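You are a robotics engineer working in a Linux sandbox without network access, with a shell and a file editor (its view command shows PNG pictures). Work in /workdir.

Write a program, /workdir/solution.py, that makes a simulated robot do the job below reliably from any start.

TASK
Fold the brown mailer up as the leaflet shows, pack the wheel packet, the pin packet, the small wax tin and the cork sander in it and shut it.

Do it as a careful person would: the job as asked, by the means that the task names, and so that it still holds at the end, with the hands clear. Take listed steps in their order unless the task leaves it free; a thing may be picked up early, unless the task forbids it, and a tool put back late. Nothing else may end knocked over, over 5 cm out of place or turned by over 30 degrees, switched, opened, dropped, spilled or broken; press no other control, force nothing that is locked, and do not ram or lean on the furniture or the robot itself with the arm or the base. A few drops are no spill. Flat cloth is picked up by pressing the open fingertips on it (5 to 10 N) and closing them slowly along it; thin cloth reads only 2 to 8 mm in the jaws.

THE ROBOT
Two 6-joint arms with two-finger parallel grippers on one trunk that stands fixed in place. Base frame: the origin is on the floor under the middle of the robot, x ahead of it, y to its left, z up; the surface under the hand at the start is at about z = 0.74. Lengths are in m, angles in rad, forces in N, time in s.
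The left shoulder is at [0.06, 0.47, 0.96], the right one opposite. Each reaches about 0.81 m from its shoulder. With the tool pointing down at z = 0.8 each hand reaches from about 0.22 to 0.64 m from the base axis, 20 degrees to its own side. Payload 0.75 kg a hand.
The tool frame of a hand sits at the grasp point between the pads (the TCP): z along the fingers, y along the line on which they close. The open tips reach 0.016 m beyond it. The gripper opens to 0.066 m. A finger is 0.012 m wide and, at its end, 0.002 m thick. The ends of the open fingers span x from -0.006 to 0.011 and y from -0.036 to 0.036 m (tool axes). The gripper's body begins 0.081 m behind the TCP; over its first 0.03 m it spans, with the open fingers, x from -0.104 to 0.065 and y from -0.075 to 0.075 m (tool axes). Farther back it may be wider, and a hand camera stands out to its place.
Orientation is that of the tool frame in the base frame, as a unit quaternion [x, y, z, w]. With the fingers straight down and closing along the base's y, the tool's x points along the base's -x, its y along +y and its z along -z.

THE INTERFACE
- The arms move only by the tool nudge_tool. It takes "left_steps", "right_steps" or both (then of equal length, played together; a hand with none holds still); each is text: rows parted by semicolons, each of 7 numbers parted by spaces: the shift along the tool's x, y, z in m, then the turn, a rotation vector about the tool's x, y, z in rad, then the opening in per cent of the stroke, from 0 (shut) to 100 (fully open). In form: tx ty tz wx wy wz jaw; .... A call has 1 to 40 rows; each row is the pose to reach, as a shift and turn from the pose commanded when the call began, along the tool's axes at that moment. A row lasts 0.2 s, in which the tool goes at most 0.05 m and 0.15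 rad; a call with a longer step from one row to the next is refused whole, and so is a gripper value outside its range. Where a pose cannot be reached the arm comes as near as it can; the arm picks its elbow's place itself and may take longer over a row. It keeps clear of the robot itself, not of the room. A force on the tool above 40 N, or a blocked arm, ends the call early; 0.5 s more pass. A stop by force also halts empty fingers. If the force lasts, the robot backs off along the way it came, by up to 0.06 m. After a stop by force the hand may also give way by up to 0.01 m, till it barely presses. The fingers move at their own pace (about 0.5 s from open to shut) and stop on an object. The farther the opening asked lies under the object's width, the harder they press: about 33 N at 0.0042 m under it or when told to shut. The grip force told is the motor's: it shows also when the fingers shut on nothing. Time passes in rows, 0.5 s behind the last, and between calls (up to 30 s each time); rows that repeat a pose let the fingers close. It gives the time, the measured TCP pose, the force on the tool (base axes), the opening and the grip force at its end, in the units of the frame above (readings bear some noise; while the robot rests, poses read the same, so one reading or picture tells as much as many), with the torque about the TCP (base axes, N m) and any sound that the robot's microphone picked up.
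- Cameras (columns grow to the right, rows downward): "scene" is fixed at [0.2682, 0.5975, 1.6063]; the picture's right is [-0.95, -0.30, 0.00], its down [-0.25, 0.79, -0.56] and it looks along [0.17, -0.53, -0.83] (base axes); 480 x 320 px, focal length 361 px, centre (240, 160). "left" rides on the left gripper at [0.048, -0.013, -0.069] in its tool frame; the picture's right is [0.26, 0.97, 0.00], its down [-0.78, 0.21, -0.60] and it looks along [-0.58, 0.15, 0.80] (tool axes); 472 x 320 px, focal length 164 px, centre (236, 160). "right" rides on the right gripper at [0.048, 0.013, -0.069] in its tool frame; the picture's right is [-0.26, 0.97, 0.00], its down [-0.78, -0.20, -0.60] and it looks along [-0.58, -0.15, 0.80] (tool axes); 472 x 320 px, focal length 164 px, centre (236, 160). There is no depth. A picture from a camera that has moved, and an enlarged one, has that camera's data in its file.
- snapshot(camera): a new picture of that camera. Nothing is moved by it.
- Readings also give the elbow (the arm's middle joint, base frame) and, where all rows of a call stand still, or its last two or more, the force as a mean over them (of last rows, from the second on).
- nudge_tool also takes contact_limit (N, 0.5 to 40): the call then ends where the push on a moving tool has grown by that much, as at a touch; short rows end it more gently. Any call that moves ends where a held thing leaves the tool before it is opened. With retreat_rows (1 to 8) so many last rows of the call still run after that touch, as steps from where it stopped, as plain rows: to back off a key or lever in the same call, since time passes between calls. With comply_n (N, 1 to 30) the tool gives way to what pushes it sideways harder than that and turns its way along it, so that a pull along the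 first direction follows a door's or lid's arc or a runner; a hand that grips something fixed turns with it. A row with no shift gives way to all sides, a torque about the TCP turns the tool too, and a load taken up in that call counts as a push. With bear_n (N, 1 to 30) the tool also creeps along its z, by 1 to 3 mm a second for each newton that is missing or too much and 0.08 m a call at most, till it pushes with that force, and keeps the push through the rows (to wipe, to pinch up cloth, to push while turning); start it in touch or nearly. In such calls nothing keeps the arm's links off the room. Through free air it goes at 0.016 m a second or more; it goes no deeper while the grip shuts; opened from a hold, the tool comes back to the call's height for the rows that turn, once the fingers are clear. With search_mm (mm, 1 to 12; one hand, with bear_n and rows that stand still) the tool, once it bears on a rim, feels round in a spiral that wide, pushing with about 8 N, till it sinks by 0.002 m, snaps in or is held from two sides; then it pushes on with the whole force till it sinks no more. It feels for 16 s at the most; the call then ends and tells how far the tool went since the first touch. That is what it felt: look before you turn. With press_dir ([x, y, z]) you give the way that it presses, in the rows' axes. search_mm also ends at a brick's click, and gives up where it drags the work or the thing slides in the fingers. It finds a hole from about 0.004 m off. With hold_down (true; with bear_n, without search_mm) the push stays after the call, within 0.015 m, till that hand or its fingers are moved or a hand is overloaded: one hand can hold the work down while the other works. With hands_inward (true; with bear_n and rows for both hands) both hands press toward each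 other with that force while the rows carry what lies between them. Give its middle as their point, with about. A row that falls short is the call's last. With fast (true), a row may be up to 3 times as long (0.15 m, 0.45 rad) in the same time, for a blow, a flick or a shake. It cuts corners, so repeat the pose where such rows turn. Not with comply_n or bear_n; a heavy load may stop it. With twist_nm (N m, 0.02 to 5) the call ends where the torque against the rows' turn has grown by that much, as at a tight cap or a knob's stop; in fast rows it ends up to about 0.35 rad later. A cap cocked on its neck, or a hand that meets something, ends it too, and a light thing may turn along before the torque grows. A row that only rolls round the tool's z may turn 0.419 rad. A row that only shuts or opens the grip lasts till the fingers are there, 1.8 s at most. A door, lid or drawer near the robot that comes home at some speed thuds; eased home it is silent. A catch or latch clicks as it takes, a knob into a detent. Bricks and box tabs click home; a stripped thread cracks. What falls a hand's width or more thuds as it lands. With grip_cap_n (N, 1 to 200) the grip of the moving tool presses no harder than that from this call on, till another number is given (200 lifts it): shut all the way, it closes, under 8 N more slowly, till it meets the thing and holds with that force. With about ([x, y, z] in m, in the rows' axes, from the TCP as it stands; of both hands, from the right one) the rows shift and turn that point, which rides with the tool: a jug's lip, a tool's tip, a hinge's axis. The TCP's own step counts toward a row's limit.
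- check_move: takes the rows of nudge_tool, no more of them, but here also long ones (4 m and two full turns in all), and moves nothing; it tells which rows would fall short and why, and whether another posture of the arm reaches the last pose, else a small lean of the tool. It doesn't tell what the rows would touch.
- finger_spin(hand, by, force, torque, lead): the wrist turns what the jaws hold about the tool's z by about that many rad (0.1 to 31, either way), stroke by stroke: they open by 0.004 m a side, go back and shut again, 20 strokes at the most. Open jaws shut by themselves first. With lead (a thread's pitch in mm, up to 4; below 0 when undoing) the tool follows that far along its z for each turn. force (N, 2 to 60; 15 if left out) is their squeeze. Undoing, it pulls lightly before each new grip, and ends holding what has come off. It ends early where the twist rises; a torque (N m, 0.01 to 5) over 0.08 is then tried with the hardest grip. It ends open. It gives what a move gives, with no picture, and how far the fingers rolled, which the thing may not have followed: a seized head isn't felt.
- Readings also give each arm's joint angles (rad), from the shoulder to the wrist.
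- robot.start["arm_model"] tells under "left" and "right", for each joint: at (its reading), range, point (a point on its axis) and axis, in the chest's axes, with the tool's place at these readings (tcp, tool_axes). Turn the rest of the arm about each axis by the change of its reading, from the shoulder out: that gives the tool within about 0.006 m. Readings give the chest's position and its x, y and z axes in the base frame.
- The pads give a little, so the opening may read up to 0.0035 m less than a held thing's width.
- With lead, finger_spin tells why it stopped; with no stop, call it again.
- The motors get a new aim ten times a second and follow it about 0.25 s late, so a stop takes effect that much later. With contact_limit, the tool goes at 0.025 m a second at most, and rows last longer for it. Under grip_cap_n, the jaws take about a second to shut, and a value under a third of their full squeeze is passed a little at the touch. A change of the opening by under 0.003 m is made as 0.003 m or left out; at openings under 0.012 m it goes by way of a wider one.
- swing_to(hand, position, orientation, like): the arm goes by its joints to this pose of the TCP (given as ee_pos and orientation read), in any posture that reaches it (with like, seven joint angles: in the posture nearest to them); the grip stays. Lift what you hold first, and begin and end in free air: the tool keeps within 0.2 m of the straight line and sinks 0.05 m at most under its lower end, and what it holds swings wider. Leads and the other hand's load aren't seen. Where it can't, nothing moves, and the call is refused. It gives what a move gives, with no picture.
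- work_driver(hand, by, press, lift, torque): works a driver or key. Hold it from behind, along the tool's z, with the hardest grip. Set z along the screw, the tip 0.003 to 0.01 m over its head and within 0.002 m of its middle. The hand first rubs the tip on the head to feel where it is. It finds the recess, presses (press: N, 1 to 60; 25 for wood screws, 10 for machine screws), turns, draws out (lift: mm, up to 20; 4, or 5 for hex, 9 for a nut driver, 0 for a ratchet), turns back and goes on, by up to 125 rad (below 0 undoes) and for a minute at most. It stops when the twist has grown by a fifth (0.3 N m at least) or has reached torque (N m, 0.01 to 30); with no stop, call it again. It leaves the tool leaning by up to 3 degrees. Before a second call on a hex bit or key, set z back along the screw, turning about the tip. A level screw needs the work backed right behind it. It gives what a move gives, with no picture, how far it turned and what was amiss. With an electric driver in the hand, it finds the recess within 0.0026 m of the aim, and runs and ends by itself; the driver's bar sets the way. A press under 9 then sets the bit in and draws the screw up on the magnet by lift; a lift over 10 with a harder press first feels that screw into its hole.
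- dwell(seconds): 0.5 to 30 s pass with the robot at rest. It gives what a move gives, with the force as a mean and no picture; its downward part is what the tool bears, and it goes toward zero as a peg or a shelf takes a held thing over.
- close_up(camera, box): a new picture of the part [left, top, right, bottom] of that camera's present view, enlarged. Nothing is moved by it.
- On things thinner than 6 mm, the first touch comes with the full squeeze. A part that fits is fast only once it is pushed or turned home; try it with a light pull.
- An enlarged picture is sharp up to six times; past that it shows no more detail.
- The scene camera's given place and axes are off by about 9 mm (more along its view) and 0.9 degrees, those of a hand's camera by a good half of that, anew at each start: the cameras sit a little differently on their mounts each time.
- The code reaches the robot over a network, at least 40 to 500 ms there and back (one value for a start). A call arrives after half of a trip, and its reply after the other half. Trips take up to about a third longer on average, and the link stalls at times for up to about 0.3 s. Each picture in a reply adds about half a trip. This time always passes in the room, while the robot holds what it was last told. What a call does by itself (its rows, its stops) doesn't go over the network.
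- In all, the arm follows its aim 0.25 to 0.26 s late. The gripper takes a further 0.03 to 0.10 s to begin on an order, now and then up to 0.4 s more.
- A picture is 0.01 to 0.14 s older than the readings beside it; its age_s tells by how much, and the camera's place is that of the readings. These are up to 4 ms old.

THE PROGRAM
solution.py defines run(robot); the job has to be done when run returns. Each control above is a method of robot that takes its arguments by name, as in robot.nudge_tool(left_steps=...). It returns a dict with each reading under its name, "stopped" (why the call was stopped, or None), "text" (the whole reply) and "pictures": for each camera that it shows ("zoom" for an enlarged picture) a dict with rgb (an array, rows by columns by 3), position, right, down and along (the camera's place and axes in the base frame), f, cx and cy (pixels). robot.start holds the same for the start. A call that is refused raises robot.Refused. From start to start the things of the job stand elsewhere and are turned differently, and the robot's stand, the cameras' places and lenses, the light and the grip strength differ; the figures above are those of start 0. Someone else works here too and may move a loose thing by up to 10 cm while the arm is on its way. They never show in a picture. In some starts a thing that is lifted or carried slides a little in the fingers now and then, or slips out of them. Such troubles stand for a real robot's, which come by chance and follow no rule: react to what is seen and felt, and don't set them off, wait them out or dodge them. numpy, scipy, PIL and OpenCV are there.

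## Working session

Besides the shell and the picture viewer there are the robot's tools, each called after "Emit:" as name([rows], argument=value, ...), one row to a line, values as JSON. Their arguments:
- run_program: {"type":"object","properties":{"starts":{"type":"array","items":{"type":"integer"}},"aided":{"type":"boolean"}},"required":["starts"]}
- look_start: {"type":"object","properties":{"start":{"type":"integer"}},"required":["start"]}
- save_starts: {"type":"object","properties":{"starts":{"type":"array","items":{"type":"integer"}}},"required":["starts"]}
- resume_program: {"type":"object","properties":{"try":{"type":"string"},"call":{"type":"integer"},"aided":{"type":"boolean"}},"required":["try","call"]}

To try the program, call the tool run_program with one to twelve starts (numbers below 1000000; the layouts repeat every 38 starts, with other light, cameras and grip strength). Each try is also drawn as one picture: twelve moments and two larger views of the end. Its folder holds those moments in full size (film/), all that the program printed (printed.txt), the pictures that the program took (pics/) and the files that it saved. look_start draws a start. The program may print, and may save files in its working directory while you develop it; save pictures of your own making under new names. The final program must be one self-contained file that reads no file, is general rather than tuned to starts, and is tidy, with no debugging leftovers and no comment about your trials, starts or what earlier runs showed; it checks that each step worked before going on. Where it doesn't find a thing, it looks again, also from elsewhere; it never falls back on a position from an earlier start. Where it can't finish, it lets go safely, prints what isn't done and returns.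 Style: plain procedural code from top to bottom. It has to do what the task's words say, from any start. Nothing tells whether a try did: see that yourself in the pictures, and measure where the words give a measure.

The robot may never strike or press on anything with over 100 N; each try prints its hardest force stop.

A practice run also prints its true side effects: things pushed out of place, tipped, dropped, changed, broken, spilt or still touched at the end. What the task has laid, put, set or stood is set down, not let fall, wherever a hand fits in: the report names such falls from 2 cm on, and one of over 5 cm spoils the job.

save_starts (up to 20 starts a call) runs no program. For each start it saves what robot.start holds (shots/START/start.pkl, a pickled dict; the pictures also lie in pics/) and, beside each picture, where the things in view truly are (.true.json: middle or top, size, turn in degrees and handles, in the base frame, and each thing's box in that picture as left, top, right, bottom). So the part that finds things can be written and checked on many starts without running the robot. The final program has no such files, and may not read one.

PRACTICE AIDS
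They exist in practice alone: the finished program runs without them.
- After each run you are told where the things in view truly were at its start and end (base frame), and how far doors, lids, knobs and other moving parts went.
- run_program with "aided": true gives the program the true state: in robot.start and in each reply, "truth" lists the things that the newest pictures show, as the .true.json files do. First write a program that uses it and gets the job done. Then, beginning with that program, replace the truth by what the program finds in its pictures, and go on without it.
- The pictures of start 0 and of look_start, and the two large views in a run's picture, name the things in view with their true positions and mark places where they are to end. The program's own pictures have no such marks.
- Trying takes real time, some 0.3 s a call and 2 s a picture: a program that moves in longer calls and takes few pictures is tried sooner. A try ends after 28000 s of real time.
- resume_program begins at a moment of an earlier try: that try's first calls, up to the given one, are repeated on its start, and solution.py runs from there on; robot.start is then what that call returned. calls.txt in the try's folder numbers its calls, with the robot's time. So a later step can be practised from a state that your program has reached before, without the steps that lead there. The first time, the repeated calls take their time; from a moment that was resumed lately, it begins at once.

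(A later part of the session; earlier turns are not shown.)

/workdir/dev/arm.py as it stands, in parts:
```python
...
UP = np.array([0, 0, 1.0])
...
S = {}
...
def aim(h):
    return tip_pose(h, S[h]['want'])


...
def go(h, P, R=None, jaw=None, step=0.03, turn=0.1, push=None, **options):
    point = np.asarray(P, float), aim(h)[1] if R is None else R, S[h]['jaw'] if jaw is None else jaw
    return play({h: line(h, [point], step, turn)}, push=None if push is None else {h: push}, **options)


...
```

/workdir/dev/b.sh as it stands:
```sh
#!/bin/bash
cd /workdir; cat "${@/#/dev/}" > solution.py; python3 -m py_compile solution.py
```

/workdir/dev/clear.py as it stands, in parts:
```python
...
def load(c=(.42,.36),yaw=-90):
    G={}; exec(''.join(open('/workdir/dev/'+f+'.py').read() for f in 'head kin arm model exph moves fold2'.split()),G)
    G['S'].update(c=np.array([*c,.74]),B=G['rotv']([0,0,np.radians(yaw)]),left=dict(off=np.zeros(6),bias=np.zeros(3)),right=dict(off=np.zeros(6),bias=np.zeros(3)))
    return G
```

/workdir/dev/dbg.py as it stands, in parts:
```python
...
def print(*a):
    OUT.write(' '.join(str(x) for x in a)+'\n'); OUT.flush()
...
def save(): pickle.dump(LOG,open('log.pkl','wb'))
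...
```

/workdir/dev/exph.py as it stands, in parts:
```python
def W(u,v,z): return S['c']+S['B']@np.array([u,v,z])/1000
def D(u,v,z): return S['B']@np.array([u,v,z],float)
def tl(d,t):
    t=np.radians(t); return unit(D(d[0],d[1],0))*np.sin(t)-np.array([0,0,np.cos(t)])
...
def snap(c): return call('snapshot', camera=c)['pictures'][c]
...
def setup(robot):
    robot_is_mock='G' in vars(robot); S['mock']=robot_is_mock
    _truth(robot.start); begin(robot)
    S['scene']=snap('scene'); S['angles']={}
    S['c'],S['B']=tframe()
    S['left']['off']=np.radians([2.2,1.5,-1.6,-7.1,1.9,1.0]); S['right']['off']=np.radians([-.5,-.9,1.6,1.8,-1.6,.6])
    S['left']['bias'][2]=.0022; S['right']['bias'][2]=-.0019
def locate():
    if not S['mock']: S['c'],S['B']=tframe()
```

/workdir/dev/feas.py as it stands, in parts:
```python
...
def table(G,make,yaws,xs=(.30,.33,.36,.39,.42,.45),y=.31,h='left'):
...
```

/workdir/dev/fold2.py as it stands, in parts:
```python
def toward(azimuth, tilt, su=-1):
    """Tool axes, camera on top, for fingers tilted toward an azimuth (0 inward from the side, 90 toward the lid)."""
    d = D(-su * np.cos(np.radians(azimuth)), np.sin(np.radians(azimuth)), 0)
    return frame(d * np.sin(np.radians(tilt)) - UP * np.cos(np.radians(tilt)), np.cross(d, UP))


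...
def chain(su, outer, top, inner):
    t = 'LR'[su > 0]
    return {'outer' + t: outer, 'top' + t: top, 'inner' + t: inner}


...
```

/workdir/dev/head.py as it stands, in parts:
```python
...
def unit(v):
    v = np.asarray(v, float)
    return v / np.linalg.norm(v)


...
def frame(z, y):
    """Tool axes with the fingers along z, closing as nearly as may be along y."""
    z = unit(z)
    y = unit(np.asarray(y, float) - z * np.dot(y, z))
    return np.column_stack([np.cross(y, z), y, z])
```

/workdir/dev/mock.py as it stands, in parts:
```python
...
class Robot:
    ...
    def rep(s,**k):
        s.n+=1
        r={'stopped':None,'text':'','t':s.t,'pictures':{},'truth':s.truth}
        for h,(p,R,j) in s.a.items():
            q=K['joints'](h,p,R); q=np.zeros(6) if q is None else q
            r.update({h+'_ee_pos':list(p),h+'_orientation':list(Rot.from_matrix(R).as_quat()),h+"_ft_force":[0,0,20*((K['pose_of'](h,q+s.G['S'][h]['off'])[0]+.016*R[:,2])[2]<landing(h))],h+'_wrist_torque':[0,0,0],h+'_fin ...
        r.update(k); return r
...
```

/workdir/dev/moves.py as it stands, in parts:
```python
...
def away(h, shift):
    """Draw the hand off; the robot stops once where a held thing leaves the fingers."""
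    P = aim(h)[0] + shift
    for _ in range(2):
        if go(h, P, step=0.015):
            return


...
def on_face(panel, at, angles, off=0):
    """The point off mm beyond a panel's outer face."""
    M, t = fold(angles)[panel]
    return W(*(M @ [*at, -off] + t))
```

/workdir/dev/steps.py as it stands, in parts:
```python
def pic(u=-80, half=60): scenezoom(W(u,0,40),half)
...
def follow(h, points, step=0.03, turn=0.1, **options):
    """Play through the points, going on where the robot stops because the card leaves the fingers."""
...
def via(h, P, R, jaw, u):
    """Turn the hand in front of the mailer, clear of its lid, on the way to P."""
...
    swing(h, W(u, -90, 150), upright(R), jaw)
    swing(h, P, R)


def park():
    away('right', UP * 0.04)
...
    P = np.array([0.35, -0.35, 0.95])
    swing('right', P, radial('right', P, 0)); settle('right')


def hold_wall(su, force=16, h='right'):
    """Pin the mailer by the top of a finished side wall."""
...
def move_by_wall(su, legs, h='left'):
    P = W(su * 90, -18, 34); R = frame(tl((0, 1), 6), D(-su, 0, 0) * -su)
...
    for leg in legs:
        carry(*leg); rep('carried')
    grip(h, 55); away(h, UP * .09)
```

```bash
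cd /workdir/dev; cat fold2.py steps.py exp_wrap3.py exp_full.py
```

```text
def toward(azimuth, tilt, su=-1):
    """Tool axes, camera on top, for fingers tilted toward an azimuth (0 inward from the side, 90 toward the lid)."""
    d = D(-su * np.cos(np.radians(azimuth)), np.sin(np.radians(azimuth)), 0)
    return frame(d * np.sin(np.radians(tilt)) - UP * np.cos(np.radians(tilt)), np.cross(d, UP))


def back_ear_pose(su, wall, e):
    ear = 'earB' + 'LR'[su > 0]
    P = on_face(ear, (su * 130, 72), {'back': wall, ear: e}, 4.5)
    return P, toward(np.interp(e, [70, 160], [0, 65]), np.interp(e, [30, 90], [44, 38]), su), 0


def front_ear_pose(su, wall, e, sign, r=30):
    ear = 'earF' + 'LR'[su > 0]
    angles = {'front': wall, ear: e}
    off = 9 * np.cos(np.radians(e / 2))
    a = on_face('front', (su * (89.9 - r), -95), angles, off)
    b = on_face(ear, (su * (89.9 + r), -95), angles, off)
    z = tl((0, 1), np.interp(e, [0, 120], [10, 0]))
    return (a + b) / 2, frame(z, sign * (a - b)), min(100, np.linalg.norm(a - b) / 0.00066)


def chain(su, outer, top, inner):
    t = 'LR'[su > 0]
    return {'outer' + t: outer, 'top' + t: top, 'inner' + t: inner}


WRAP = np.array([  # outer wall, top strip, inner wall; the hand's tilt and its lean toward the front; its place on the inner wall
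    (22, 0, 0, 48, 15, 25, 42), (50, 2, 2, 48, 18, 28, 42), (75, 4, 4, 48, 22, 32, 42), (90, 14, 12, 46, 26, 36, 43),
    (90, 45, 12, 40, 32, 40, 44), (90, 62, 15, 32, 38, 42, 42), (90, 70, 35, 20, 43, 42, 37), (90, 70, 62, 8, 47, 42, 32),
    (90, 70, 85, 0, 50, 42, 28), (90, 70, 102, 0, 50, 42, 27)])


def wrap_pose(su, outer, top, inner, tilt, lean, v, r):
    """One fingertip on the inner wall, the other finger behind the outer wall."""
    M, t = fold(chain(su, outer, top, inner))['inner' + 'LR'[su > 0]]
    b = M @ [su * (158 + r), v, 0] + t
    tilt, lean = np.radians([tilt, lean])
    y = np.array([-su * np.cos(tilt), 0, np.sin(tilt)])
    gap = np.clip((96 - su * b[0]) / np.cos(tilt) + np.interp(inner, [12, 55], [10, 0]), 12, 66)
    z = np.array([-su * np.sin(tilt), np.tan(lean), -np.cos(tilt)])
    return W(*(b - y * gap / 2)), frame(D(*z), D(*y) * -su), gap / 0.66


def stages(table, n):
    """Rows of a table with n steps from each to the next."""
    return [a + (b - a) * k / n for a, b in zip(table, table[1:]) for k in range(1, n + 1)]


def tip_pose_of(su, wall, a, sign, drop=0.0):
    """The hand on the front wall while the box is tipped by a degrees over a side crease."""
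    P, R, _ = panel_pose(('front', (-su * 30, -100), (su * 0.64, 0.77), sign), {'front': wall})
    M, pivot = rotv(D(0, su * np.radians(a), 0)), W(su * 93.3, 0, 1.5)
    return pivot + M @ (P - pivot) - UP * drop, M @ R, 0


def pic(u=-80, half=60): scenezoom(W(u,0,40),half)
def look(t,u=-80):
    pic(u); rep(t)


def follow(h, points, step=0.03, turn=0.1, **options):
    """Play through the points, going on where the robot stops because the card leaves the fingers."""
    for _ in range(3):
        if play({h: line(h, points, step, turn)}, **options):
            return
        near = np.argmin([np.linalg.norm(p[0] - tip(h)) for p in points])
        points = points[min(near + 1, len(points) - 1):]


def upright(R):
    axis = np.cross(R[:, 2], -UP)
    return rotv(axis / np.sinc(np.arcsin(min(1, np.linalg.norm(axis))) / np.pi)) @ R


def via(h, P, R, jaw, u):
    """Turn the hand in front of the mailer, clear of its lid, on the way to P."""
    swing(h, W(np.clip((tip(h) - S['c']) @ D(1000, 0, 0), -130, 130), -90, 150), upright(aim(h)[1]))
    swing(h, W(u, -90, 150), upright(R), jaw)
    swing(h, P, R)


def park():
    away('right', UP * 0.04)
    away('right', UP * 0.06 - unit(aim('right')[1][:, 2] * [1, 1, 0]) * 0.05)
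    P = np.array([0.35, -0.35, 0.95])
    swing('right', P, radial('right', P, 0)); settle('right')


def hold_wall(su, force=16, h='right'):
    """Pin the mailer by the top of a finished side wall."""
    P, R = W(su * 84, -14, 60), toward(0, 45, su)
    swing(h, P + UP * 0.08 + D(su * 0.05, 0, 0), R, 75)
    land(h, P, force=4)
    play({h: line(h, [(aim(h)[0], R, 75)] * 6)}, bear_n=force, press_dir=(S[h]['cmd'][1].T @ -UP).tolist(), hold_down=True)
    rep('held', h)


def ears(su, back, front, sign, h='left'):
    t = 'LR'[su > 0]
    P, R, _ = back_ear_pose(su, back, -20)
    out = D(su * .05, 0, .05)
    via(h, P + out + UP * .08, R, 0, su * 150); go(h, P + out, learn=True); S['angles']['earB' + t] = np.nan; go(h, P, step=.015, learn=True); rep('behind')
    follow(h, [back_ear_pose(su, back, e) for e in range(-15, 166, 5)]); rep('peak')
    follow(h, [back_ear_pose(su, back, e) for e in range(150, 69, -10)])
    away(h, -aim(h)[1][:, 2] * .07); rep('off'); S['angles']['earB' + t] = 85
    P, R, j = front_ear_pose(su, front, -10, sign)
    out = D(0, -.012, 0)
    via(h, P + out + UP * .08, R, j, su * 100); S['angles']['earF' + t] = np.nan; go(h, P + out, learn=True, step=.015); go(h, P, step=.006); rep('before')
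    follow(h, [front_ear_pose(su, front, e, sign) for e in range(-6, 163, 4)]); rep('peak')
    follow(h, [front_ear_pose(su, front, e, sign) for e in range(150, 69, -10)])
    away(h, UP * .08); rep('off'); S['angles']['earF' + t] = 85


def tip_over(su, wall, sign, station, h='left'):
    P, R, _ = tip_pose_of(su, wall, 0, sign)
    via(h, P - R[:, 2] * .05 + UP * .07, R, 60, -su * 60); go(h, P - R[:, 2] * .04, learn=True); go(h, P, step=.01); rep('at wall')
    grip(h, 0); rep('gripped')
    A = S['angles']; S['angles'] = {k: np.nan for k in PANELS}
    play({h: line(h, [tip_pose_of(su, wall, e, sign, .002 * min(1, e / 20)) for e in range(4, 81, 4)])}); look('tipped', 0)
    play({h: line(h, [tip_pose_of(su, wall, e, sign) for e in range(76, -1, -4)] + [tip_pose_of(su, 91, 0, sign)])}); rep('down')
    if station: carry(*station); rep('carried')
    let_go(40); S['angles'] = A; A.update(chain(su, 35, 0, 0)); away(h, UP * .1)


def wrap(su, h='left'):
    P, R, j = wrap_pose(su, *WRAP[0])
    out = D(su * .05, 0, .015)
    via(h, P + out + UP * .12, R, j, su * 160); go(h, P + out, learn=True); S['angles'].update(chain(su, np.nan, 0, 0)); go(h, P, step=.015); rep('behind')
    S['angles'].update({k + 'LR'[su > 0]: np.nan for k in ('earF', 'earB')})
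    follow(h, [wrap_pose(su, *r) for r in stages(WRAP[:6], 6)]); rep('over')
    for k in range(5,9): follow(h, [wrap_pose(su, *r) for r in stages(WRAP[k:k+2], 6)]); rep('wrapped')
    grip(h, 0, 16); look('squeezed', su * 80)
    for f in (10, 16, 22, 22):
        bear(h, [(*aim(h), 0)] * 5, f); rep('bear')
    grip(h, 36); rep('open'); away(h, -aim(h)[1][:, 2] * .03 + UP * .07); settle(h); look('off', su * 80)
    S['angles'].update(chain(su, 90, 80, 100))


def press_top(su, h='left'):
    P = W(su * 87, -34, 63); R = best(h, P, tl((0, 1), 5), D(0, 1, 0))
    via(h, P + UP * .07 + D(0, -.02, 0), R, 0, su * 90); go(h, P + UP * .02, learn=True); go(h, P + UP * .003, step=.005, learn=True)
    for f in (12, 22):
        bear(h, [(*aim(h), 0)] * 8, f); rep('press %d' % f)
    away(h, UP * .06); settle(h); look('off', su * 80)
    S['angles'].update(chain(su, 90, 90, 90))


def move_by_wall(su, legs, h='left'):
    P = W(su * 90, -18, 34); R = frame(tl((0, 1), 6), D(-su, 0, 0) * -su)
    via(h, P + UP * .08, R, 55, su * 90); go(h, P + UP * .04, learn=True); go(h, P, step=.01); grip(h, 0); rep('gripped')
    for leg in legs:
        carry(*leg); rep('carried')
    grip(h, 55); away(h, UP * .09)
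def pinch_pose(su,tilt,lean,v,z,gap):
    """inner fingertip's place when the jaws have shut on the wall; gap is the extra opening"""
    t,l=np.radians([tilt,lean]); y=np.array([-su*np.cos(t),0,np.sin(t)]); zz=np.array([-su*np.sin(t),np.tan(l),-np.cos(t)])
    shut=9+max(0,(60-z)*np.tan(-t-.13))
    return W(*(np.array([su*85.5,v,z])-y*(shut-gap)/2)),frame(D(*zz),D(*y)*-su),(shut+gap)/.66
def wrap2(su,h='left'):
    T=np.array([(22, 0, 0, 48, 15, 25, 42), (50, 2, 2, 48, 18, 28, 42), (75, 4, 4, 48, 22, 32, 42), (90, 14, 12, 46, 26, 36, 42),
    (90, 45, 12, 40, 32, 40, 42), (90, 65, 12, 32, 38, 42, 42), (90, 90, 15, 18, 40, 42, 40), (90, 90, 45, 2, 40, 42, 38)])
    P, R, j = wrap_pose(su, *T[0])
    out = D(su * .05, 0, .015)
    via(h, P + out + UP * .12, R, j, su * 160); go(h, P + out, learn=True); S['angles'].update(chain(su, np.nan, 0, 0)); go(h, P, step=.015); rep('behind')
    S['angles'].update({k + 'LR'[su > 0]: np.nan for k in ('earF', 'earB')})
    follow(h, [wrap_pose(su, *r) for r in stages(T, 5)]); rep('wrapped')
    P,R,j=pinch_pose(su,-17,40,42,25,15); follow(h,[(P,R,j)],step=.004,turn=.04); rep('tilted')
    grip(h,j,18)
    follow(h,[pinch_pose(su,-17,40,42,25+(15-g)*.25,g) for g in np.arange(14,-5,-1.)]); rep('closed')
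    grip(h,0,18); look('squeezed',80)
    follow(h,[pinch_pose(su,t,40+(17+t)*.6,42,28,0)[:2]+(0,) for t in range(-16,1)]); rep('level')
    for f in (10,16,22,22): bear(h, [(*aim(h), 0)] * 5, f); rep('bear')
    grip(h, 36); rep('open'); away(h, -aim(h)[1][:, 2] * .03 + UP * .07); settle(h); look('off', su * 80)
def run(robot):
    setup(robot)
    try:
        S['angles']={'back':89,'front':88,'earBL':90,'earFL':90,'earBR':85,'earFR':85,**chain(-1,90,90,90),**chain(1,34,0,0)}
        h='left'
        hold_wall(-1); snap('scene'); locate(); wrap2(1); press_top(1); park()
    except Trouble as e: print('TROUBLE',e)
    finally:
        save()
def pic(u=-80): scenezoom(W(u,0,30),50)
def lift(name,e,d):
    e=np.array(e,float)
    for _ in range(6):
        n=int(TR[name]['now']>8) if name in TR and name[:3]=='ear' else _>0
        if not pinch_roll(e,d,(34,40)[n],(5,3)[n],(.007,.010)[n]): e-=np.array(d)*3.5
        locate()
        if TR[name]['now']>(19 if S['mock'] else 21 if name[:3]=='ear' else 18): S['angles'][name]=28; return
    raise Trouble('flat')
def wall(name,ear,sv,first=None,second=None):
    lift(ear,(-141.8,sv*80),(1,0))
    hold=(ear,(-118,sv*82),(1,0),1)
    if panel_pose(hold,{ear:90})[1][:,0]@D(0,-1,0)<0: hold=hold[:3]+(-1,)
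    take(hold,{ear:42},40)
    if first: carry(*first); rep('carried')
    bend(hold,[{ear:42},{ear:118},{ear:62}]); let_go(); locate()
    hold=(ear,(-104,sv*98),(.84,-sv*.54),1)
    if panel_pose(hold,{name:90})[1][2,0]<0: hold=hold[:3]+(-1,)
    take(hold,{ear:59},26)
    bend(hold,[{ear:59},{name:30,ear:40},{name:50,ear:20}])
    if second: carry(*second); rep('carried')
    bend(hold,[{name:50,ear:20},{name:90},{name:125,ear:-25},{name:145,ear:-50}])
    for f in (16,26):
        bear('left',[panel_pose(hold,{name:152,ear:-58})]*8,f); rep('bear')
    settle('left')
    bend(hold,[{name:145,ear:-50},{name:125,ear:-25},{name:97,ear:0}])
    let_go(back=.07); settle('left'); locate(); S['angles'][name]=85
def ears(su,back,front):
    h='left'; t='LR'[su>0]
    P,R,_=back_ear_pose(su,back,-20)
    out=D(su*.05,0,.05)
    swing(h,P+out+UP*.08,R,0); go(h,P+out,learn=True); go(h,P,step=.015,learn=True); rep('behind')
    S['angles']['earB'+t]=np.nan
    play({h:line(h,[back_ear_pose(su,back,e) for e in range(-15,166,5)])}); rep('ear')
    play({h:line(h,[back_ear_pose(su,back,e) for e in range(150,69,-10)])})
    away(h,-aim(h)[1][:,2]*.07); rep('off'); S['angles']['earB'+t]=88
    P,R,j=front_ear_pose(su,front,0,-1)
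    out=D(0,-.012,0)
    swing(h,P+out+UP*.08,R,j); go(h,P+out,learn=True,step=.015); go(h,P,step=.006); rep('before')
    S['angles']['earF'+t]=np.nan
    play({h:line(h,[front_ear_pose(su,front,e,-1) for e in range(4,165,4)])}); rep('ear')
    play({h:line(h,[front_ear_pose(su,front,e,-1) for e in range(150,69,-10)])})
    away(h,UP*.08); rep('off'); S['angles']['earF'+t]=88
FG=[(0,0,42),(0,25,65),(30,20,50),(88,8,20)]
WR=[(46,40),(70,45),(88,55),(90,70),(90,90),(90,110),(90,130),(90,150),(90,165),(90,180)]
def run(robot):
    setup(robot)
    try:
        swing('right',np.array([.35,-.35,.9]),radial('right',np.array([.35,-.35,.9]),0))
        drag((-186,0),(.31,.24),-80); locate()
        lift('innerL',(-215,0),(1,0))
        wall('back','earBL',1,((.32,.31),-88),((.40,.31),-100))
        wall('front','earFL',-1,((.40,.31),-112))
        go('left',aim('left')[0]+UP*.1); rep('up')
        hold_down((188,0)); locate()
        ears(-1,80,85); locate(); pic()
        hold=('innerL',(-190,-25),(1,.17),-1)
        take(hold,chain(-1,0,0,42),40)
        bend(hold,[chain(-1,*a) for a in FG]); pic()
        let_go(40); pic()
    except Trouble as e: print('TROUBLE',e)
    finally:
        save()
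```

```bash
cd /workdir/dev; cat mock.py clear.py feas.py x.sh o.sh sheet.py ld.py
```

```text
"""ideal robot for dry runs: python3 dev/mock.py START [run call]"""
import sys,os,pickle,json,runpy,glob,numpy as np
from scipy.spatial.transform import Rotation as Rot
sys.path.insert(0,'/workdir/dev')
K={}; exec(open('/workdir/dev/head.py').read()+open('/workdir/dev/kin.py').read(),K)
from clear import hand
from functools import lru_cache
from matplotlib_free import inside_dist
@lru_cache(None)
def cloud(gap):
    H=hand(gap); H={k:(v[v[:,2]<-28] if k[0]=='f' else v) for k,v in H.items()}
    H={k:v[np.unique(np.round(v/7).astype(int),axis=0,return_index=True)[1]] for k,v in H.items()}
    return np.concatenate(list(H.values())),np.concatenate([[k]*len(v) for k,v in H.items()])
def hits(G,P,R,gap,elbow=None,lim=5):
    S=G['S']
    if 'angles' not in S or 'c' not in S or 'carry' in where() or 'grip' in where(): return {}
    X,nm=cloud(int(gap/4)*4); X=X@(S['B'].T@R).T+S['B'].T@(P-S['c'])*1000; out={}
    if elbow is not None:
        a=S['B'].T@(P-R[:,2]*.216-S['c'])*1000; b=S['B'].T@(elbow-S['c'])*1000; d=(b-a)/np.linalg.norm(b-a); e=np.cross(d,[0,0,1]); e/=np.linalg.norm(e); f=np.cross(d,e)
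        A=np.array([a+d*s+42*(e*np.cos(t)+f*np.sin(t)) for s in range(-30,300,9) for t in np.arange(0,6.28,.25)])
        X=np.r_[X,A]; nm=np.r_[nm,['arm']*len(A)]
    if X[:,2].min()>290: return {}
    for n,(Rn,t) in G['fold'](S['angles']).items():
        L=(X-t)@Rn; i=np.where(np.abs(L[:,2]-1.5)<1.5+lim)[0]
        if not len(i): continue
        d=np.hypot(inside_dist(n,G['PANELS'][n][3],L[i,:2]),np.maximum(np.abs(L[i,2]-1.5)-2.5,0))
        if d.min()<lim: out[nm[i[d.argmin()]]+'/'+n]=round(float(d.min()))
    return out
class Refused(Exception): pass
def where():
    import traceback
    return '>'.join(f.name for f in traceback.extract_stack() if f.filename.endswith('solution.py') and f.name not in('run','play','call'))
def landing(h):
    f=sys._getframe()
    while f:
        if f.f_code.co_name=='land' and f.f_locals['h']==h: return f.f_locals['P'][2]+.002*(h=='right')-.002
        f=f.f_back
    return .741
class Robot:
    Refused=Refused
    def __init__(s,st):
        s.start=pickle.load(open(f'/workdir/shots/{st}/start.pkl','rb'))
        th={}
        for c in ['scene','left','right']:
            for t in json.load(open(f'/workdir/shots/{st}/pics/000_{c}.true.json'))['things']: th[t['name']]=t
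        for n in 'left outer wall,left inner wall,left wall top,right outer wall,right inner wall,right wall top,front wall,back wall,lid,tuck flap,left lid wing,right lid wing,left front ear,left back ear,right front ear,right back ear'.split(','):
            th['brown mailer '+n]={'name':'brown mailer '+n,'now':20.,'centre':[0,0,0],'pivot':[0,0,0]}
        if os.environ.get('BOX'):
            x,y,a=map(float,os.environ['BOX'].split(',')); th['brown mailer'].update(centre=[x,y,.741],yaw=a)
        s.start['truth']=s.truth=list(th.values())
        s.a={h:[np.array(s.start[h+'_ee_pos']),Rot.from_quat(s.start[h+'_orientation']).as_matrix(),100] for h in('left','right')}
        s.t=0; s.n=0; s.bad=0
    def rep(s,**k):
        s.n+=1
        r={'stopped':None,'text':'','t':s.t,'pictures':{},'truth':s.truth}
        for h,(p,R,j) in s.a.items():
            q=K['joints'](h,p,R); q=np.zeros(6) if q is None else q
            r.update({h+'_ee_pos':list(p),h+'_orientation':list(Rot.from_matrix(R).as_quat()),h+"_ft_force":[0,0,20*((K['pose_of'](h,q+s.G['S'][h]['off'])[0]+.016*R[:,2])[2]<landing(h))],h+'_wrist_torque':[0,0,0],h+'_finger_gap':max(j*.00066,.002),h+'_finger_force':0,h+'_joint angles':list(np.insert(q,2,0))})
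        r.update(k); return r
    def nudge_tool(s,left_steps=None,right_steps=None,**o):
        stop=None
        for h,st in(('left',left_steps),('right',right_steps)):
            if not st: continue
            rows=np.array([[float(x) for x in r.split()] for r in st.split(';')]); assert len(rows)<=40
            p0,R0,_=s.a[h]; p,R=p0,R0; q0=K['joints'](h,p,R); bad=set(); near={}
            for r in rows:
                p1=p0+R0@r[:3]; R1=R0@Rot.from_rotvec(r[3:6]).as_matrix()
                assert np.linalg.norm(p1-p)<.0501 and Rot.from_matrix(R.T@R1).magnitude()<.1501 and 0<=r[6]<=100
                p,R=p1,R1; q=K['joints'](h,p,R)
                if q is None: bad.add('reach')
                else:
                    if q[4]<.22: bad.add('singular')
                    if q[4]>2.15 or abs(q[3])>3 or abs(q[5])>3 or q[1]>1.2 or q[2]>3.05 or q[1]<-1.8: bad.add('limit')
                    if q0 is not None and abs(q-q0).max()>.4: bad.add('jump')
                q0=q; TP,TR=K['pose_of'](h,q+s.G['S'][h]['off']) if q is not None else (p,R)
                for c in [(x,y,z) for x,y,z in [(-.11,.02,-.125),(-.11,-.02,-.125),(-.1,.02,-.097),(-.1,-.02,-.097),(.065,0,-.08),(.02,.075,-.074),(.02,-.075,-.074),(-.018,.075,-.074),(-.018,-.075,-.074),(0,.04,-.2),(0,-.04,-.2),(.04,0,-.2),(-.04,0,-.2)]]:
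                    w=TP+TR@c
                    if w[2]<.744: bad.add('table')
                    if w[2]<.845 and w[0]<.185: bad.add('platform')
                for k,v in hits(s.G,TP+TR@[.0025,0,.016],TR,r[6]*.66,None if q is None else K['shoulder'](h)+.3059*(K['rotv']([0,0,-K['SIDE'][h]*q[0]])@K['rotv']([0,q[1]+.1962,0]))[:,2]).items(): near[k]=min(v,near.get(k,9))
                if 'contact_limit' in o and (p+.016*R[:,2])[2]<.741: stop='touch'; break
            if near: bad.add(' '.join('%s=%d'%k for k in near.items()))
            if bad and s.bad<int(os.environ.get('N',12)): s.bad+=1; print('call',s.n+1,h,where(),*bad,np.round(p,2),q if q is None else np.round(q,1))
            s.a[h]=[p,R,rows[-1,6]]; s.t+=.2*len(rows)+.8
        return s.rep(stopped=stop)
    def swing_to(s,hand,position,orientation,**o):
        s.a[hand][:2]=np.array(position),Rot.from_quat(orientation).as_matrix(); return s.rep()
    def dwell(s,seconds): s.t+=seconds; return s.rep()
    def snapshot(s,camera): return s.rep(pictures={camera:s.start['pictures'][camera]})
    def close_up(s,camera,box): return s.rep(pictures={'zoom':s.start['pictures'][camera]})
if __name__=='__main__':
    os.makedirs('/tmp/mock',exist_ok=True); os.chdir('/tmp/mock')
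    for st in sys.argv[1:]:
        r=Robot(int(st)); r.G={}; exec(compile(open('/workdir/solution.py').read(),'/workdir/solution.py','exec'),r.G); r.G['run'](r); print('ok',st,r.n,'calls',round(r.t),'s')
"""clearance of the hand model to table and panels, mm, mailer frame"""
import numpy as np,cv2
def _box(x,y,d,n=4):
    g=np.stack(np.meshgrid(*[np.linspace(a,b,max(2,int(abs(b-a)/n)+1)) for a,b in(x,y,d)]),-1).reshape(-1,3); return g
def hand(gap):
    parts={}
    for s,nm in((1,'f+'),(-1,'f-')):
        P=[]
        for d in np.arange(0,90,2.):
            w=5.5+min(d,70)*.307; yi=gap/2+.096*d; yo=gap/2+min(2+.4*d,26)
            P+=[(x,s*y,d) for x in np.linspace(-w,w,7) for y in np.linspace(yi,yo,3)]
        parts[nm]=np.array(P)
    o=np.array([2.5,0,0])
    parts['rail']=_box((-18,20),(-75,75),(90,115))-o; parts['cam']=_box((20,65),(-23,-3),(88,110))-o
    parts['motor']=_box((-60,22),(-22,22),(115,150),6)-o; parts['lump']=_box((-110,-60),(-21,21),(113,155),6)-o; parts['wrist']=_box((-33,33),(-33,33),(150,250),10)-o
    return {k:v*[1,1,-1] for k,v in parts.items()}
def check(G,P,R,gap,angles,skip=(),lim=8,tag=''):
    S=G['S']; p=S['B'].T@(P-S['c'])*1000; M=S['B'].T@R; F=G['fold'](angles); out=[]
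    for k,v in hand(gap).items():
        X=v@M.T+p
        if X[:,2].min()<lim: out.append('%s/table %.0f'%(k,X[:,2].min()))
        Wd=X@S['B'].T/1000+S['c']; m=np.maximum(Wd[:,0]-.175,Wd[:,2]-.83).min()*1000
        if m<25: out.append('%s/platform %.0f'%(k,m))
        if Wd[:,0].max()>.6: out.append('%s/x %.3f'%(k,Wd[:,0].max()))
        for n,(Rn,t) in F.items():
            if n in skip and k[0]=='f': continue
            L=(X-t)@Rn; dz=np.maximum(np.abs(L[:,2]-1.5)-1.5,0); i=np.where(dz<lim)[0]
            if not len(i): continue
            c=np.array(G['PANELS'][n][3],'f4'); lo,hi=c.min(0)-lim,c.max(0)+lim; i=i[((L[i,:2]>lo)&(L[i,:2]<hi)).all(1)]
            if not len(i): continue
            d=min(np.hypot(max(-cv2.pointPolygonTest(c,(float(L[j,0]),float(L[j,1])),True),0),dz[j]) for j in i)
            if d<lim: out.append('%s/%s %.0f'%(k,n,d))
    q=G['reading_for']('left',P,R)
    print(tag,'q',None if q is None else np.round(q,1),*out)
def load(c=(.42,.36),yaw=-90):
    G={}; exec(''.join(open('/workdir/dev/'+f+'.py').read() for f in 'head kin arm model exph moves fold2'.split()),G)
    G['S'].update(c=np.array([*c,.74]),B=G['rotv']([0,0,np.radians(yaw)]),left=dict(off=np.zeros(6),bias=np.zeros(3)),right=dict(off=np.zeros(6),bias=np.zeros(3)))
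    return G
"""station search: joint margins of a hand path given in the mailer frame"""
import sys; sys.path.insert(0,'/workdir/dev')
from clear import *
CORN=np.array([(-.112,.02,-.113),(-.112,-.02,-.113),(-.112,.02,-.155),(-.112,-.02,-.155),(.063,0,-.09),(.063,0,-.11),(0,.075,-.09),(0,-.075,-.09),(0,.075,-.115),(0,-.075,-.115),(0,.04,-.25),(0,-.04,-.25),(.04,0,-.25),(-.04,0,-.25)])
def margins(G,poses,h='left'):
    Q=[G['reading_for'](h,P,R) for P,R,_ in poses]
    if any(q is None for q in Q): return None
    Q=np.array(Q); X=np.concatenate([P+CORN@R.T for P,R,_ in poses])
    return dict(q4=Q[:,4].min(),q5=abs(Q[:,5]).max(),q3=abs(Q[:,3]).max(),jump=abs(np.diff(Q,axis=0)).max(),q1=Q[:,1].max(),q2=Q[:,2].max(),x=(X[:,0]-.4*(X[:,2]-.74)).max(),plat=np.maximum(X[:,0]-.175,X[:,2]-.83).min())
def ok(m): return m is not None and m['q4']>.3 and m['q5']<2.85 and m['q3']<2.8 and m['jump']<1.5 and m['q1']<1.12 and m['q2']<2.95 and m['x']<.605 and m['plat']>.02
def table(G,make,yaws,xs=(.30,.33,.36,.39,.42,.45),y=.31,h='left'):
    for yaw in yaws:
        row=''
        for x in xs:
            G['S'].update(c=np.array([x,y,.74]),B=G['rotv']([0,0,np.radians(yaw)]))
            m=margins(G,make(),h)
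            row+=' %-8s'%('reach' if m is None else 'OK' if ok(m) else ''.join(k for k,b in(('s',m['q4']<=.3),('5',m['q5']>=2.85 or m['jump']>=1.5),('3',m['q3']>=2.8),('1',m['q1']>=1.12),('2',m['q2']>=2.95),('x',m['x']>=.605),('p',m['plat']<=.02)) if b))
        print('%5d'%yaw,row)
#!/bin/bash
cd /workdir; dev/b.sh head.py kin.py arm.py model.py dbg.py exph.py moves.py fold2.py steps.py exp.py && python3 dev/mock.py ${1:-36}
cd /workdir; cat $(ls -d runs/* | tail -1)/out.txt | grep -v '^      A' | sed -E 's/ [a-zA-Z]+=-?[012]( |$)/ /g;s/ [a-zA-Z]+=-?[012]( |$)/ /g' | cut -c1-${1:-200}
import sys,glob
from PIL import Image,ImageDraw
d=sys.argv[1]
if d=='last': d=sorted(glob.glob('/workdir/runs/*'))[-1]
elif not d.startswith('/'): d=glob.glob('/workdir/runs/%s_*'%d)[0]
pat=sys.argv[2] if len(sys.argv)>2 else '*'
fs=sorted(f for f in glob.glob(d+'/pics/%s.png'%pat) if '/000_' not in f)
if len(sys.argv)>3: fs=eval('fs[%s]'%sys.argv[3])
n=int(sys.argv[4]) if len(sys.argv)>4 else 3
s=float(sys.argv[5]) if len(sys.argv)>5 else 1
w,h=int(480*s),int(320*s)
W=Image.new('RGB',(w*n,h*((len(fs)+n-1)//n)))
for i,f in enumerate(fs):
    im=Image.open(f).convert('RGB'); im=im.resize((int(im.width*s),int(im.height*s)),Image.LANCZOS); ImageDraw.Draw(im).text((2,2),f.split('/')[-1][:-4],fill=(255,255,0))
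    W.paste(im,(w*(i%n),h*(i//n)))
W.save('/tmp/v.png'); print(d,len(fs))
import pickle,glob,sys
def rdir(d,s='*'):
    if d=='last': return sorted(glob.glob('/workdir/runs/*_start%s'%s))[-1]
    return glob.glob('/workdir/runs/%03d_start%s'%(int(d),s))[0]
def load(d,s='*'): return pickle.load(open(rdir(d,s)+'/log.pkl','rb'))
```

```bash
cd /workdir; ls runs | tail -5; ls runs/058_start36 runs/058_start36/pics runs/058_start36/film; ls *.png /tmp/*.png 2>/dev/null; cat dev/exp.py
```

```text
054_start36
055_start36
056_start36
057_start36
058_start36
runs/058_start36:
calls.txt
film
film.png
log.pkl
out.txt
pics
printed.txt
solution.py

runs/058_start36/film:
00_687s.png
01_687s.png
02_687s.png
03_687s.png
04_691s.png
05_691s.png
06_706s.png
07_706s.png
08_744s.png
09_744s.png
10_778s.png
11_778s.png

runs/058_start36/pics:
440_scene.json
440_scene.png
444_scene.json
444_scene.png
454_scene.json
454_scene.png
466_zoom.json
466_zoom.png
476_zoom.json
476_zoom.png
486_zoom.json
486_zoom.png
/tmp/blank.png
/tmp/v.png
/tmp/v2.png
def pinch_pose(su,tilt,lean,v,z,gap):
    """inner fingertip's place when the jaws have shut on the wall; gap is the extra opening"""
    t,l=np.radians([tilt,lean]); y=np.array([-su*np.cos(t),0,np.sin(t)]); zz=np.array([-su*np.sin(t),np.tan(l),-np.cos(t)])
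    shut=9+max(0,(60-z)*np.tan(-t-.13))
    return W(*(np.array([su*85.5,v,z])-y*(shut-gap)/2)),frame(D(*zz),D(*y)*-su),(shut+gap)/.66
def wrap2(su,h='left'):
    T=np.array([(22, 0, 0, 48, 15, 25, 42), (50, 2, 2, 48, 18, 28, 42), (75, 4, 4, 48, 22, 32, 42), (90, 14, 12, 46, 26, 36, 42),
    (90, 45, 12, 40, 32, 40, 42), (90, 65, 12, 32, 38, 42, 42), (90, 90, 15, 18, 40, 42, 40), (90, 90, 45, 2, 40, 42, 38)])
    P, R, j = wrap_pose(su, *T[0])
    out = D(su * .05, 0, .015)
    via(h, P + out + UP * .12, R, j, su * 160); go(h, P + out, learn=True); S['angles'].update(chain(su, np.nan, 0, 0)); go(h, P, step=.015); rep('behind')
    S['angles'].update({k + 'LR'[su > 0]: np.nan for k in ('earF', 'earB')})
    follow(h, [wrap_pose(su, *r) for r in stages(T, 5)]); rep('wrapped')
    P,R,j=pinch_pose(su,-17,40,42,25,15); follow(h,[(P,R,j)],step=.004,turn=.04); rep('tilted')
    grip(h,j,18)
    follow(h,[pinch_pose(su,-17,40,42,25+(15-g)*.25,g) for g in np.arange(14,-5,-1.)]); rep('closed')
    grip(h,0,18); look('squeezed',80)
    follow(h,[pinch_pose(su,t,40+(17+t)*.6,42,28,0)[:2]+(0,) for t in range(-16,1)]); rep('level')
    for f in (10,16,22,22): bear(h, [(*aim(h), 0)] * 5, f); rep('bear')
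    grip(h, 36); rep('open'); away(h, -aim(h)[1][:, 2] * .03 + UP * .07); settle(h); look('off', su * 80)
def run(robot):
    setup(robot)
    try:
        S['angles']={'back':89,'front':88,'earBL':90,'earFL':90,'earBR':85,'earFR':85,**chain(-1,90,90,90),**chain(1,34,0,0)}
        h='left'
        hold_wall(-1); snap('scene'); locate(); wrap2(1); press_top(1); park()
    except Trouble as e: print('TROUBLE',e)
    finally:
        save()
```

View /workdir/start0/pics/000_scene.png

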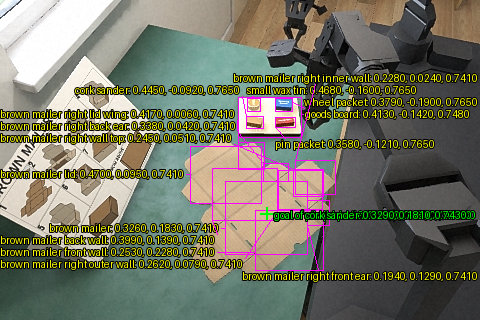

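```bash
cd /workdir; python3 dev/sheet.py 058 '*' -4: 2 1.3; tail -5 runs/058_start36/calls.txt; cat runs/058_start36/out.txt | tail -8 | cut -c1-330
```

```text
/workdir/runs/058_start36 4
426 767.9 s close_up
427 769.3 s nudge_tool
428 771.2 s nudge_tool
429 776.7 s nudge_tool
430 777.7 s swing_to
#30 bear l [96.7 37.5 33.2] F [ 8. -2. 21.] g8.5 | box [ 2. -4.  1.] 75.0 0 back=89 earBR=90 earFR=90 front=90 innerR=108 outerL=90 outerR=90 topR=73 wingL=1
#31 bear l [96.7 37.8 32.5] F [ 8.  2. 23.] g8.5 | box [ 2. -4.  1.] 75.0 0 back=89 earBR=90 earFR=90 front=90 innerR=104 outerL=90 outerR=90 topR=76 wingL=1
#32 open l [90.3 40.8 19.8] F [3. 3. 7.] g23.8 | box [ 2. -4.  1.] 75.0 0 back=89 earBR=90 earFR=90 front=90 innerR=103 outerL=90 outerR=90 topR=76 wingL=1
#35 off l [ 89.9  17.5 108.3] F [ 0. -1.  1.] g23.7 | box [ 2. -5.  1.] 74.0 0 back=89 earBR=90 earFR=90 front=90 innerR=100 outerL=90 outerR=90 topR=79 wingL=1
   SOUND heard: click, click
#41 press 12 l [ 86.7 -34.2  59.7] F [ 2.  9. 13.] g0.0 | box [ 3. -5.  1.] 74.0 0 back=89 earBR=90 earFR=90 front=90 innerR=91 outerL=90 outerR=90 topR=89 wingL=1
#42 press 22 l [ 82.9 -44.6  56.5] F [ 1.  5. 17.] g0.0 | box [ 3. -8.  1.] 72.0 0 back=89 earBR=90 earFR=90 front=90 innerR=86 outerL=90 outerR=90 topR=94 wingL=1
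#45 off l [ 86.4 -30.8  82.7] F [-1. -1.  2.] g0.0 | box [ 3. -8.  1.] 72.0 0 back=89 earBR=90 earFR=90 front=90 innerR=86 outerL=90 outerR=90 topR=93 wingL=1
```

View /tmp/v.png

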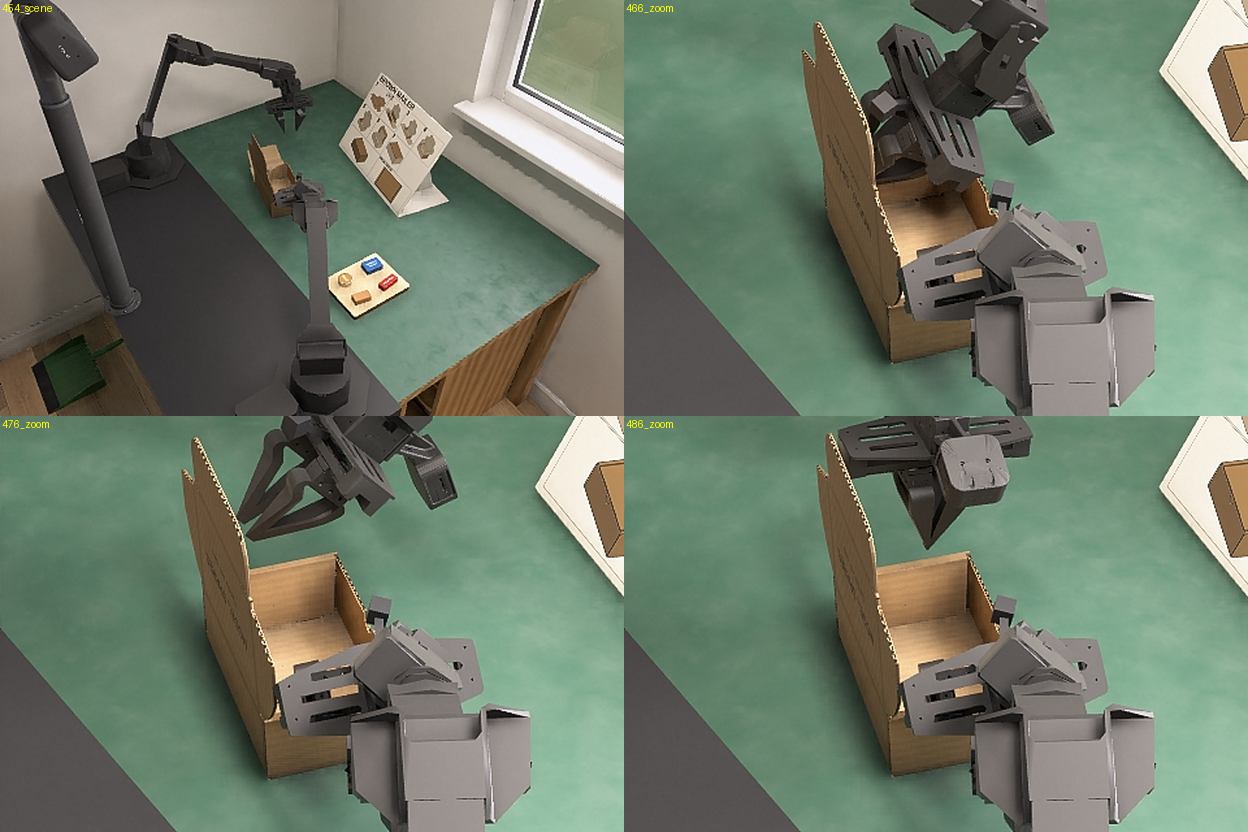

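```bash
cd /workdir
cat > dev/lid.py <<'E'


def wing_pose(su, e):
    wing = 'wing' + 'LR'[su > 0]
    P = on_face(wing, (su * 119, 170), {'back': 90, 'lid': 9 * np.cos(np.radians(e)), wing: e}, 4.5)
    return P, toward(np.interp(e, [70, 160], [0, 55]), 42, su), 0


def fold_wing(su, peak=175, h='left'):
    t = 'LR'[su > 0]
    P, R, _ = wing_pose(su, -35)
    out = D(su * .06, 0, .03)
    via(h, P + out + UP * .03, R, 0, su * 170); S['angles']['wing' + t] = np.nan; go(h, P, step=.015, learn=True); rep('behind')
    for a, b in ((-30, 46), (50, 91), (95, 141), (145, peak + 1)):
        follow(h, [wing_pose(su, e) for e in range(a, b, 5)]); rep('sweep')
    pic(0)
    follow(h, [wing_pose(su, e) for e in range(160, 69, -10)])
    away(h, -aim(h)[1][:, 2] * .07); rep('off'); S['angles']['wing' + t] = 88


def flap_pose(lid, flap, sign, ra=28, rb=28, wide=0):
    """One fingertip on the lid, the other on the flap."""
    angles = {'back': 90, 'lid': lid, 'flap': flap}
    a = on_face('lid', (0, 224.3 - ra), angles, 0.5)
    b = on_face('flap', (0, 224.3 + rb), angles, 0.5)
    y = unit(b - a)
    b = b + y * wide / 1000
    z = np.cross(D(1, 0, 0), y)
    return (a + b) / 2, frame(z, sign * y), min(100, np.linalg.norm(a - b) / 0.00066)
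E
sed -i 's/steps.py exp.py/steps.py lid.py exp.py/' dev/x.sh
sed -i "s/'head kin arm model exph moves fold2'/'head kin arm model exph moves fold2 steps lid'/" dev/clear.py
cat > /tmp/f.py <<'E'
import sys; sys.path.insert(0,'/workdir/dev')
from feas import *
G=load()
print('wing+1'); table(G,lambda:[G['wing_pose'](1,e) for e in range(-35,176,15)],range(45,121,15),y=.24)
print('wing-1'); table(G,lambda:[G['wing_pose'](-1,e) for e in range(-35,176,15)],range(-135,-44,15),y=.24)
for s in (1,-1):
  print('flap',s); table(G,lambda:[G['flap_pose'](l,f,s) for l,f in [(88,0),(88,30),(88,60),(75,85),(58,110),(58,125),(70,120)]],range(-180,180,20),y=.24)
print(G['flap_pose'](88,0,1)[1][:,2],G['flap_pose'](58,120,1))
E
python3 /tmp/f.py
```

```text
wing+1
   45  OK       OK       OK       OK       OK       x       
   60  OK       OK       OK       OK       OK       OK      
   75  OK       OK       OK       OK       OK       OK      
   90  OK       OK       OK       OK       OK       OK      
  105  2        OK       OK       OK       OK       OK      
  120  reach    2        OK       OK       OK       OK      
wing-1
 -135  OK       OK       OK       OK       reach    reach   
 -120  OK       OK       OK       OK       OK       x       
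 -105  OK       OK       OK       OK       OK       OK      
  -90  s        s        s        s        s        s       
  -75  s5       s53      s53      s5       s5       s5      
  -60  s5       s53      s5       s5       s53      s53     
  -45  reach    s53      s5       s53      s53      s5      
flap 1
 -180  OK       OK       OK       OK       OK       OK      
 -160  OK       OK       OK       OK       OK       OK      
 -140  s5       s5       s        s        s        s       
 -120  s5p      s5p      s5       s5       s53      s53     
 -100  5p       5p       5        5        5        s5      
  -80  5p       5p       5        5        5        5       
  -60  5p       5p       5        5        5        5       
  -40  5        5        5        5        5        5       
  -20  OK       OK       OK       OK       OK       5       
    0  OK       OK       OK       OK       OK       OK      
   20  OK       OK       OK       OK       OK       1       
   40  OK       OK       OK       OK       1        reach   
   60  OK       OK       OK       OK       1        reach   
   80  OK       OK       OK       OK       OK       reach   
  100  OK       OK       OK       OK       OK       1       
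  120  OK       OK       OK       OK       OK       OK      
  140  OK       OK       OK       OK       OK       OK      
  160  OK       OK       OK       OK       OK       OK      
flap -1
 -180  5        5        5        5        5        5       
 -160  5        5        5        5        5        5       
 -140  s5       s5       s5       s5       s5       s5      
 -120  s5p      s5p      s5       s5       s53      s53     
 -100  p        p        OK       OK       OK       s       
  -80  p        p        OK       OK       OK       OK      
  -60  p        p        OK       OK       OK       OK      
  -40  OK       OK       OK       OK       OK       OK      
  -20  OK       OK       OK       OK       OK       OK      
    0  OK       OK       OK       OK       OK       OK      
   20  OK       OK       OK       OK       OK       1       
   40  OK       OK       OK       OK       1        reach   
   60  OK       OK       OK       OK       1        reach   
   80  OK       OK       OK       OK       OK       reach   
  100  OK       OK       OK       OK       OK       1       
  120  OK       OK       OK       OK       OK       OK      
  140  5        5        5        5        5        5       
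  160  5        5        5        5        5        5       
[ 0.01193633  0.0327948  -0.99939083] (array([0.45881929, 0.2642308 , 0.83711073]), array([[-9.39692621e-01,  3.01985862e-01, -1.60568731e-01],
       [ 3.42020143e-01,  8.29699338e-01, -4.41158963e-01],
       [ 1.38777878e-16, -4.69471563e-01, -8.82947593e-01]]), np.float64(47.67288123505723))
```

```bash
cd /workdir; cat >> dev/lid.py <<'E'


def push_pose(lid, sign):
    b = on_face('flap', (0, 252.3), {'back': 90, 'lid': lid}, 2)
    R = frame(tl((0, 1), np.interp(lid, [0, 30], [-15, 0])), D(0, -sign, 0))
    return b - R[:, 1] * sign * 0.028, R, 85
E
python3 - <<'E'
import re
p='/workdir/dev/steps.py'; s=open(p).read()
s=s.replace("""def hold_wall(su, force=16, h='right'):""","""def hold_wall(su, force=16, h='right', v=-14, jaw=75, u=84):""").replace("W(su * 84, -14, 60)","W(su * u, v, 60)").replace("D(su * 0.05, 0, 0), R, 75)","D(su * 0.05, 0, 0), R, jaw)").replace("[(aim(h)[0], R, 75)] * 6","[(aim(h)[0], R, jaw)] * 6")
open(p,'w').write(s)
E
cat > dev/exp.py <<'E'
def run(robot):
    setup(robot)
    try:
        S['angles']={'back':90,'front':90,'earBL':90,'earFL':90,'earBR':90,'earFR':90,**chain(-1,90,90,90),**chain(1,90,90,90)}
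        h='left'
        go(h,aim(h)[0]+UP*.05+D(.08,-.04,0))
        hold_wall(-1); snap('scene'); locate(); fold_wing(1); pic(0); rep('wing'); park(); snap('scene'); locate()
        move_by_wall(-1,[((.43,.28),-30),((.41,.24),-102)]); snap('scene'); locate(); rep('turned'); pic(0)
    except Trouble as e: print('TROUBLE',e)
    finally:
        save()
E
BOX=.387,.21,73 N=12 dev/x.sh; cat /tmp/mock/out.txt | grep TROUBLE
```

```text
call 23 left fold_wing>follow f+/lid=0 f+/flap=1 [0.37 0.26 0.88] [0.3 0.5 1.7 0.5 1.5 0.5]
ok 36 45 calls 84 s
```

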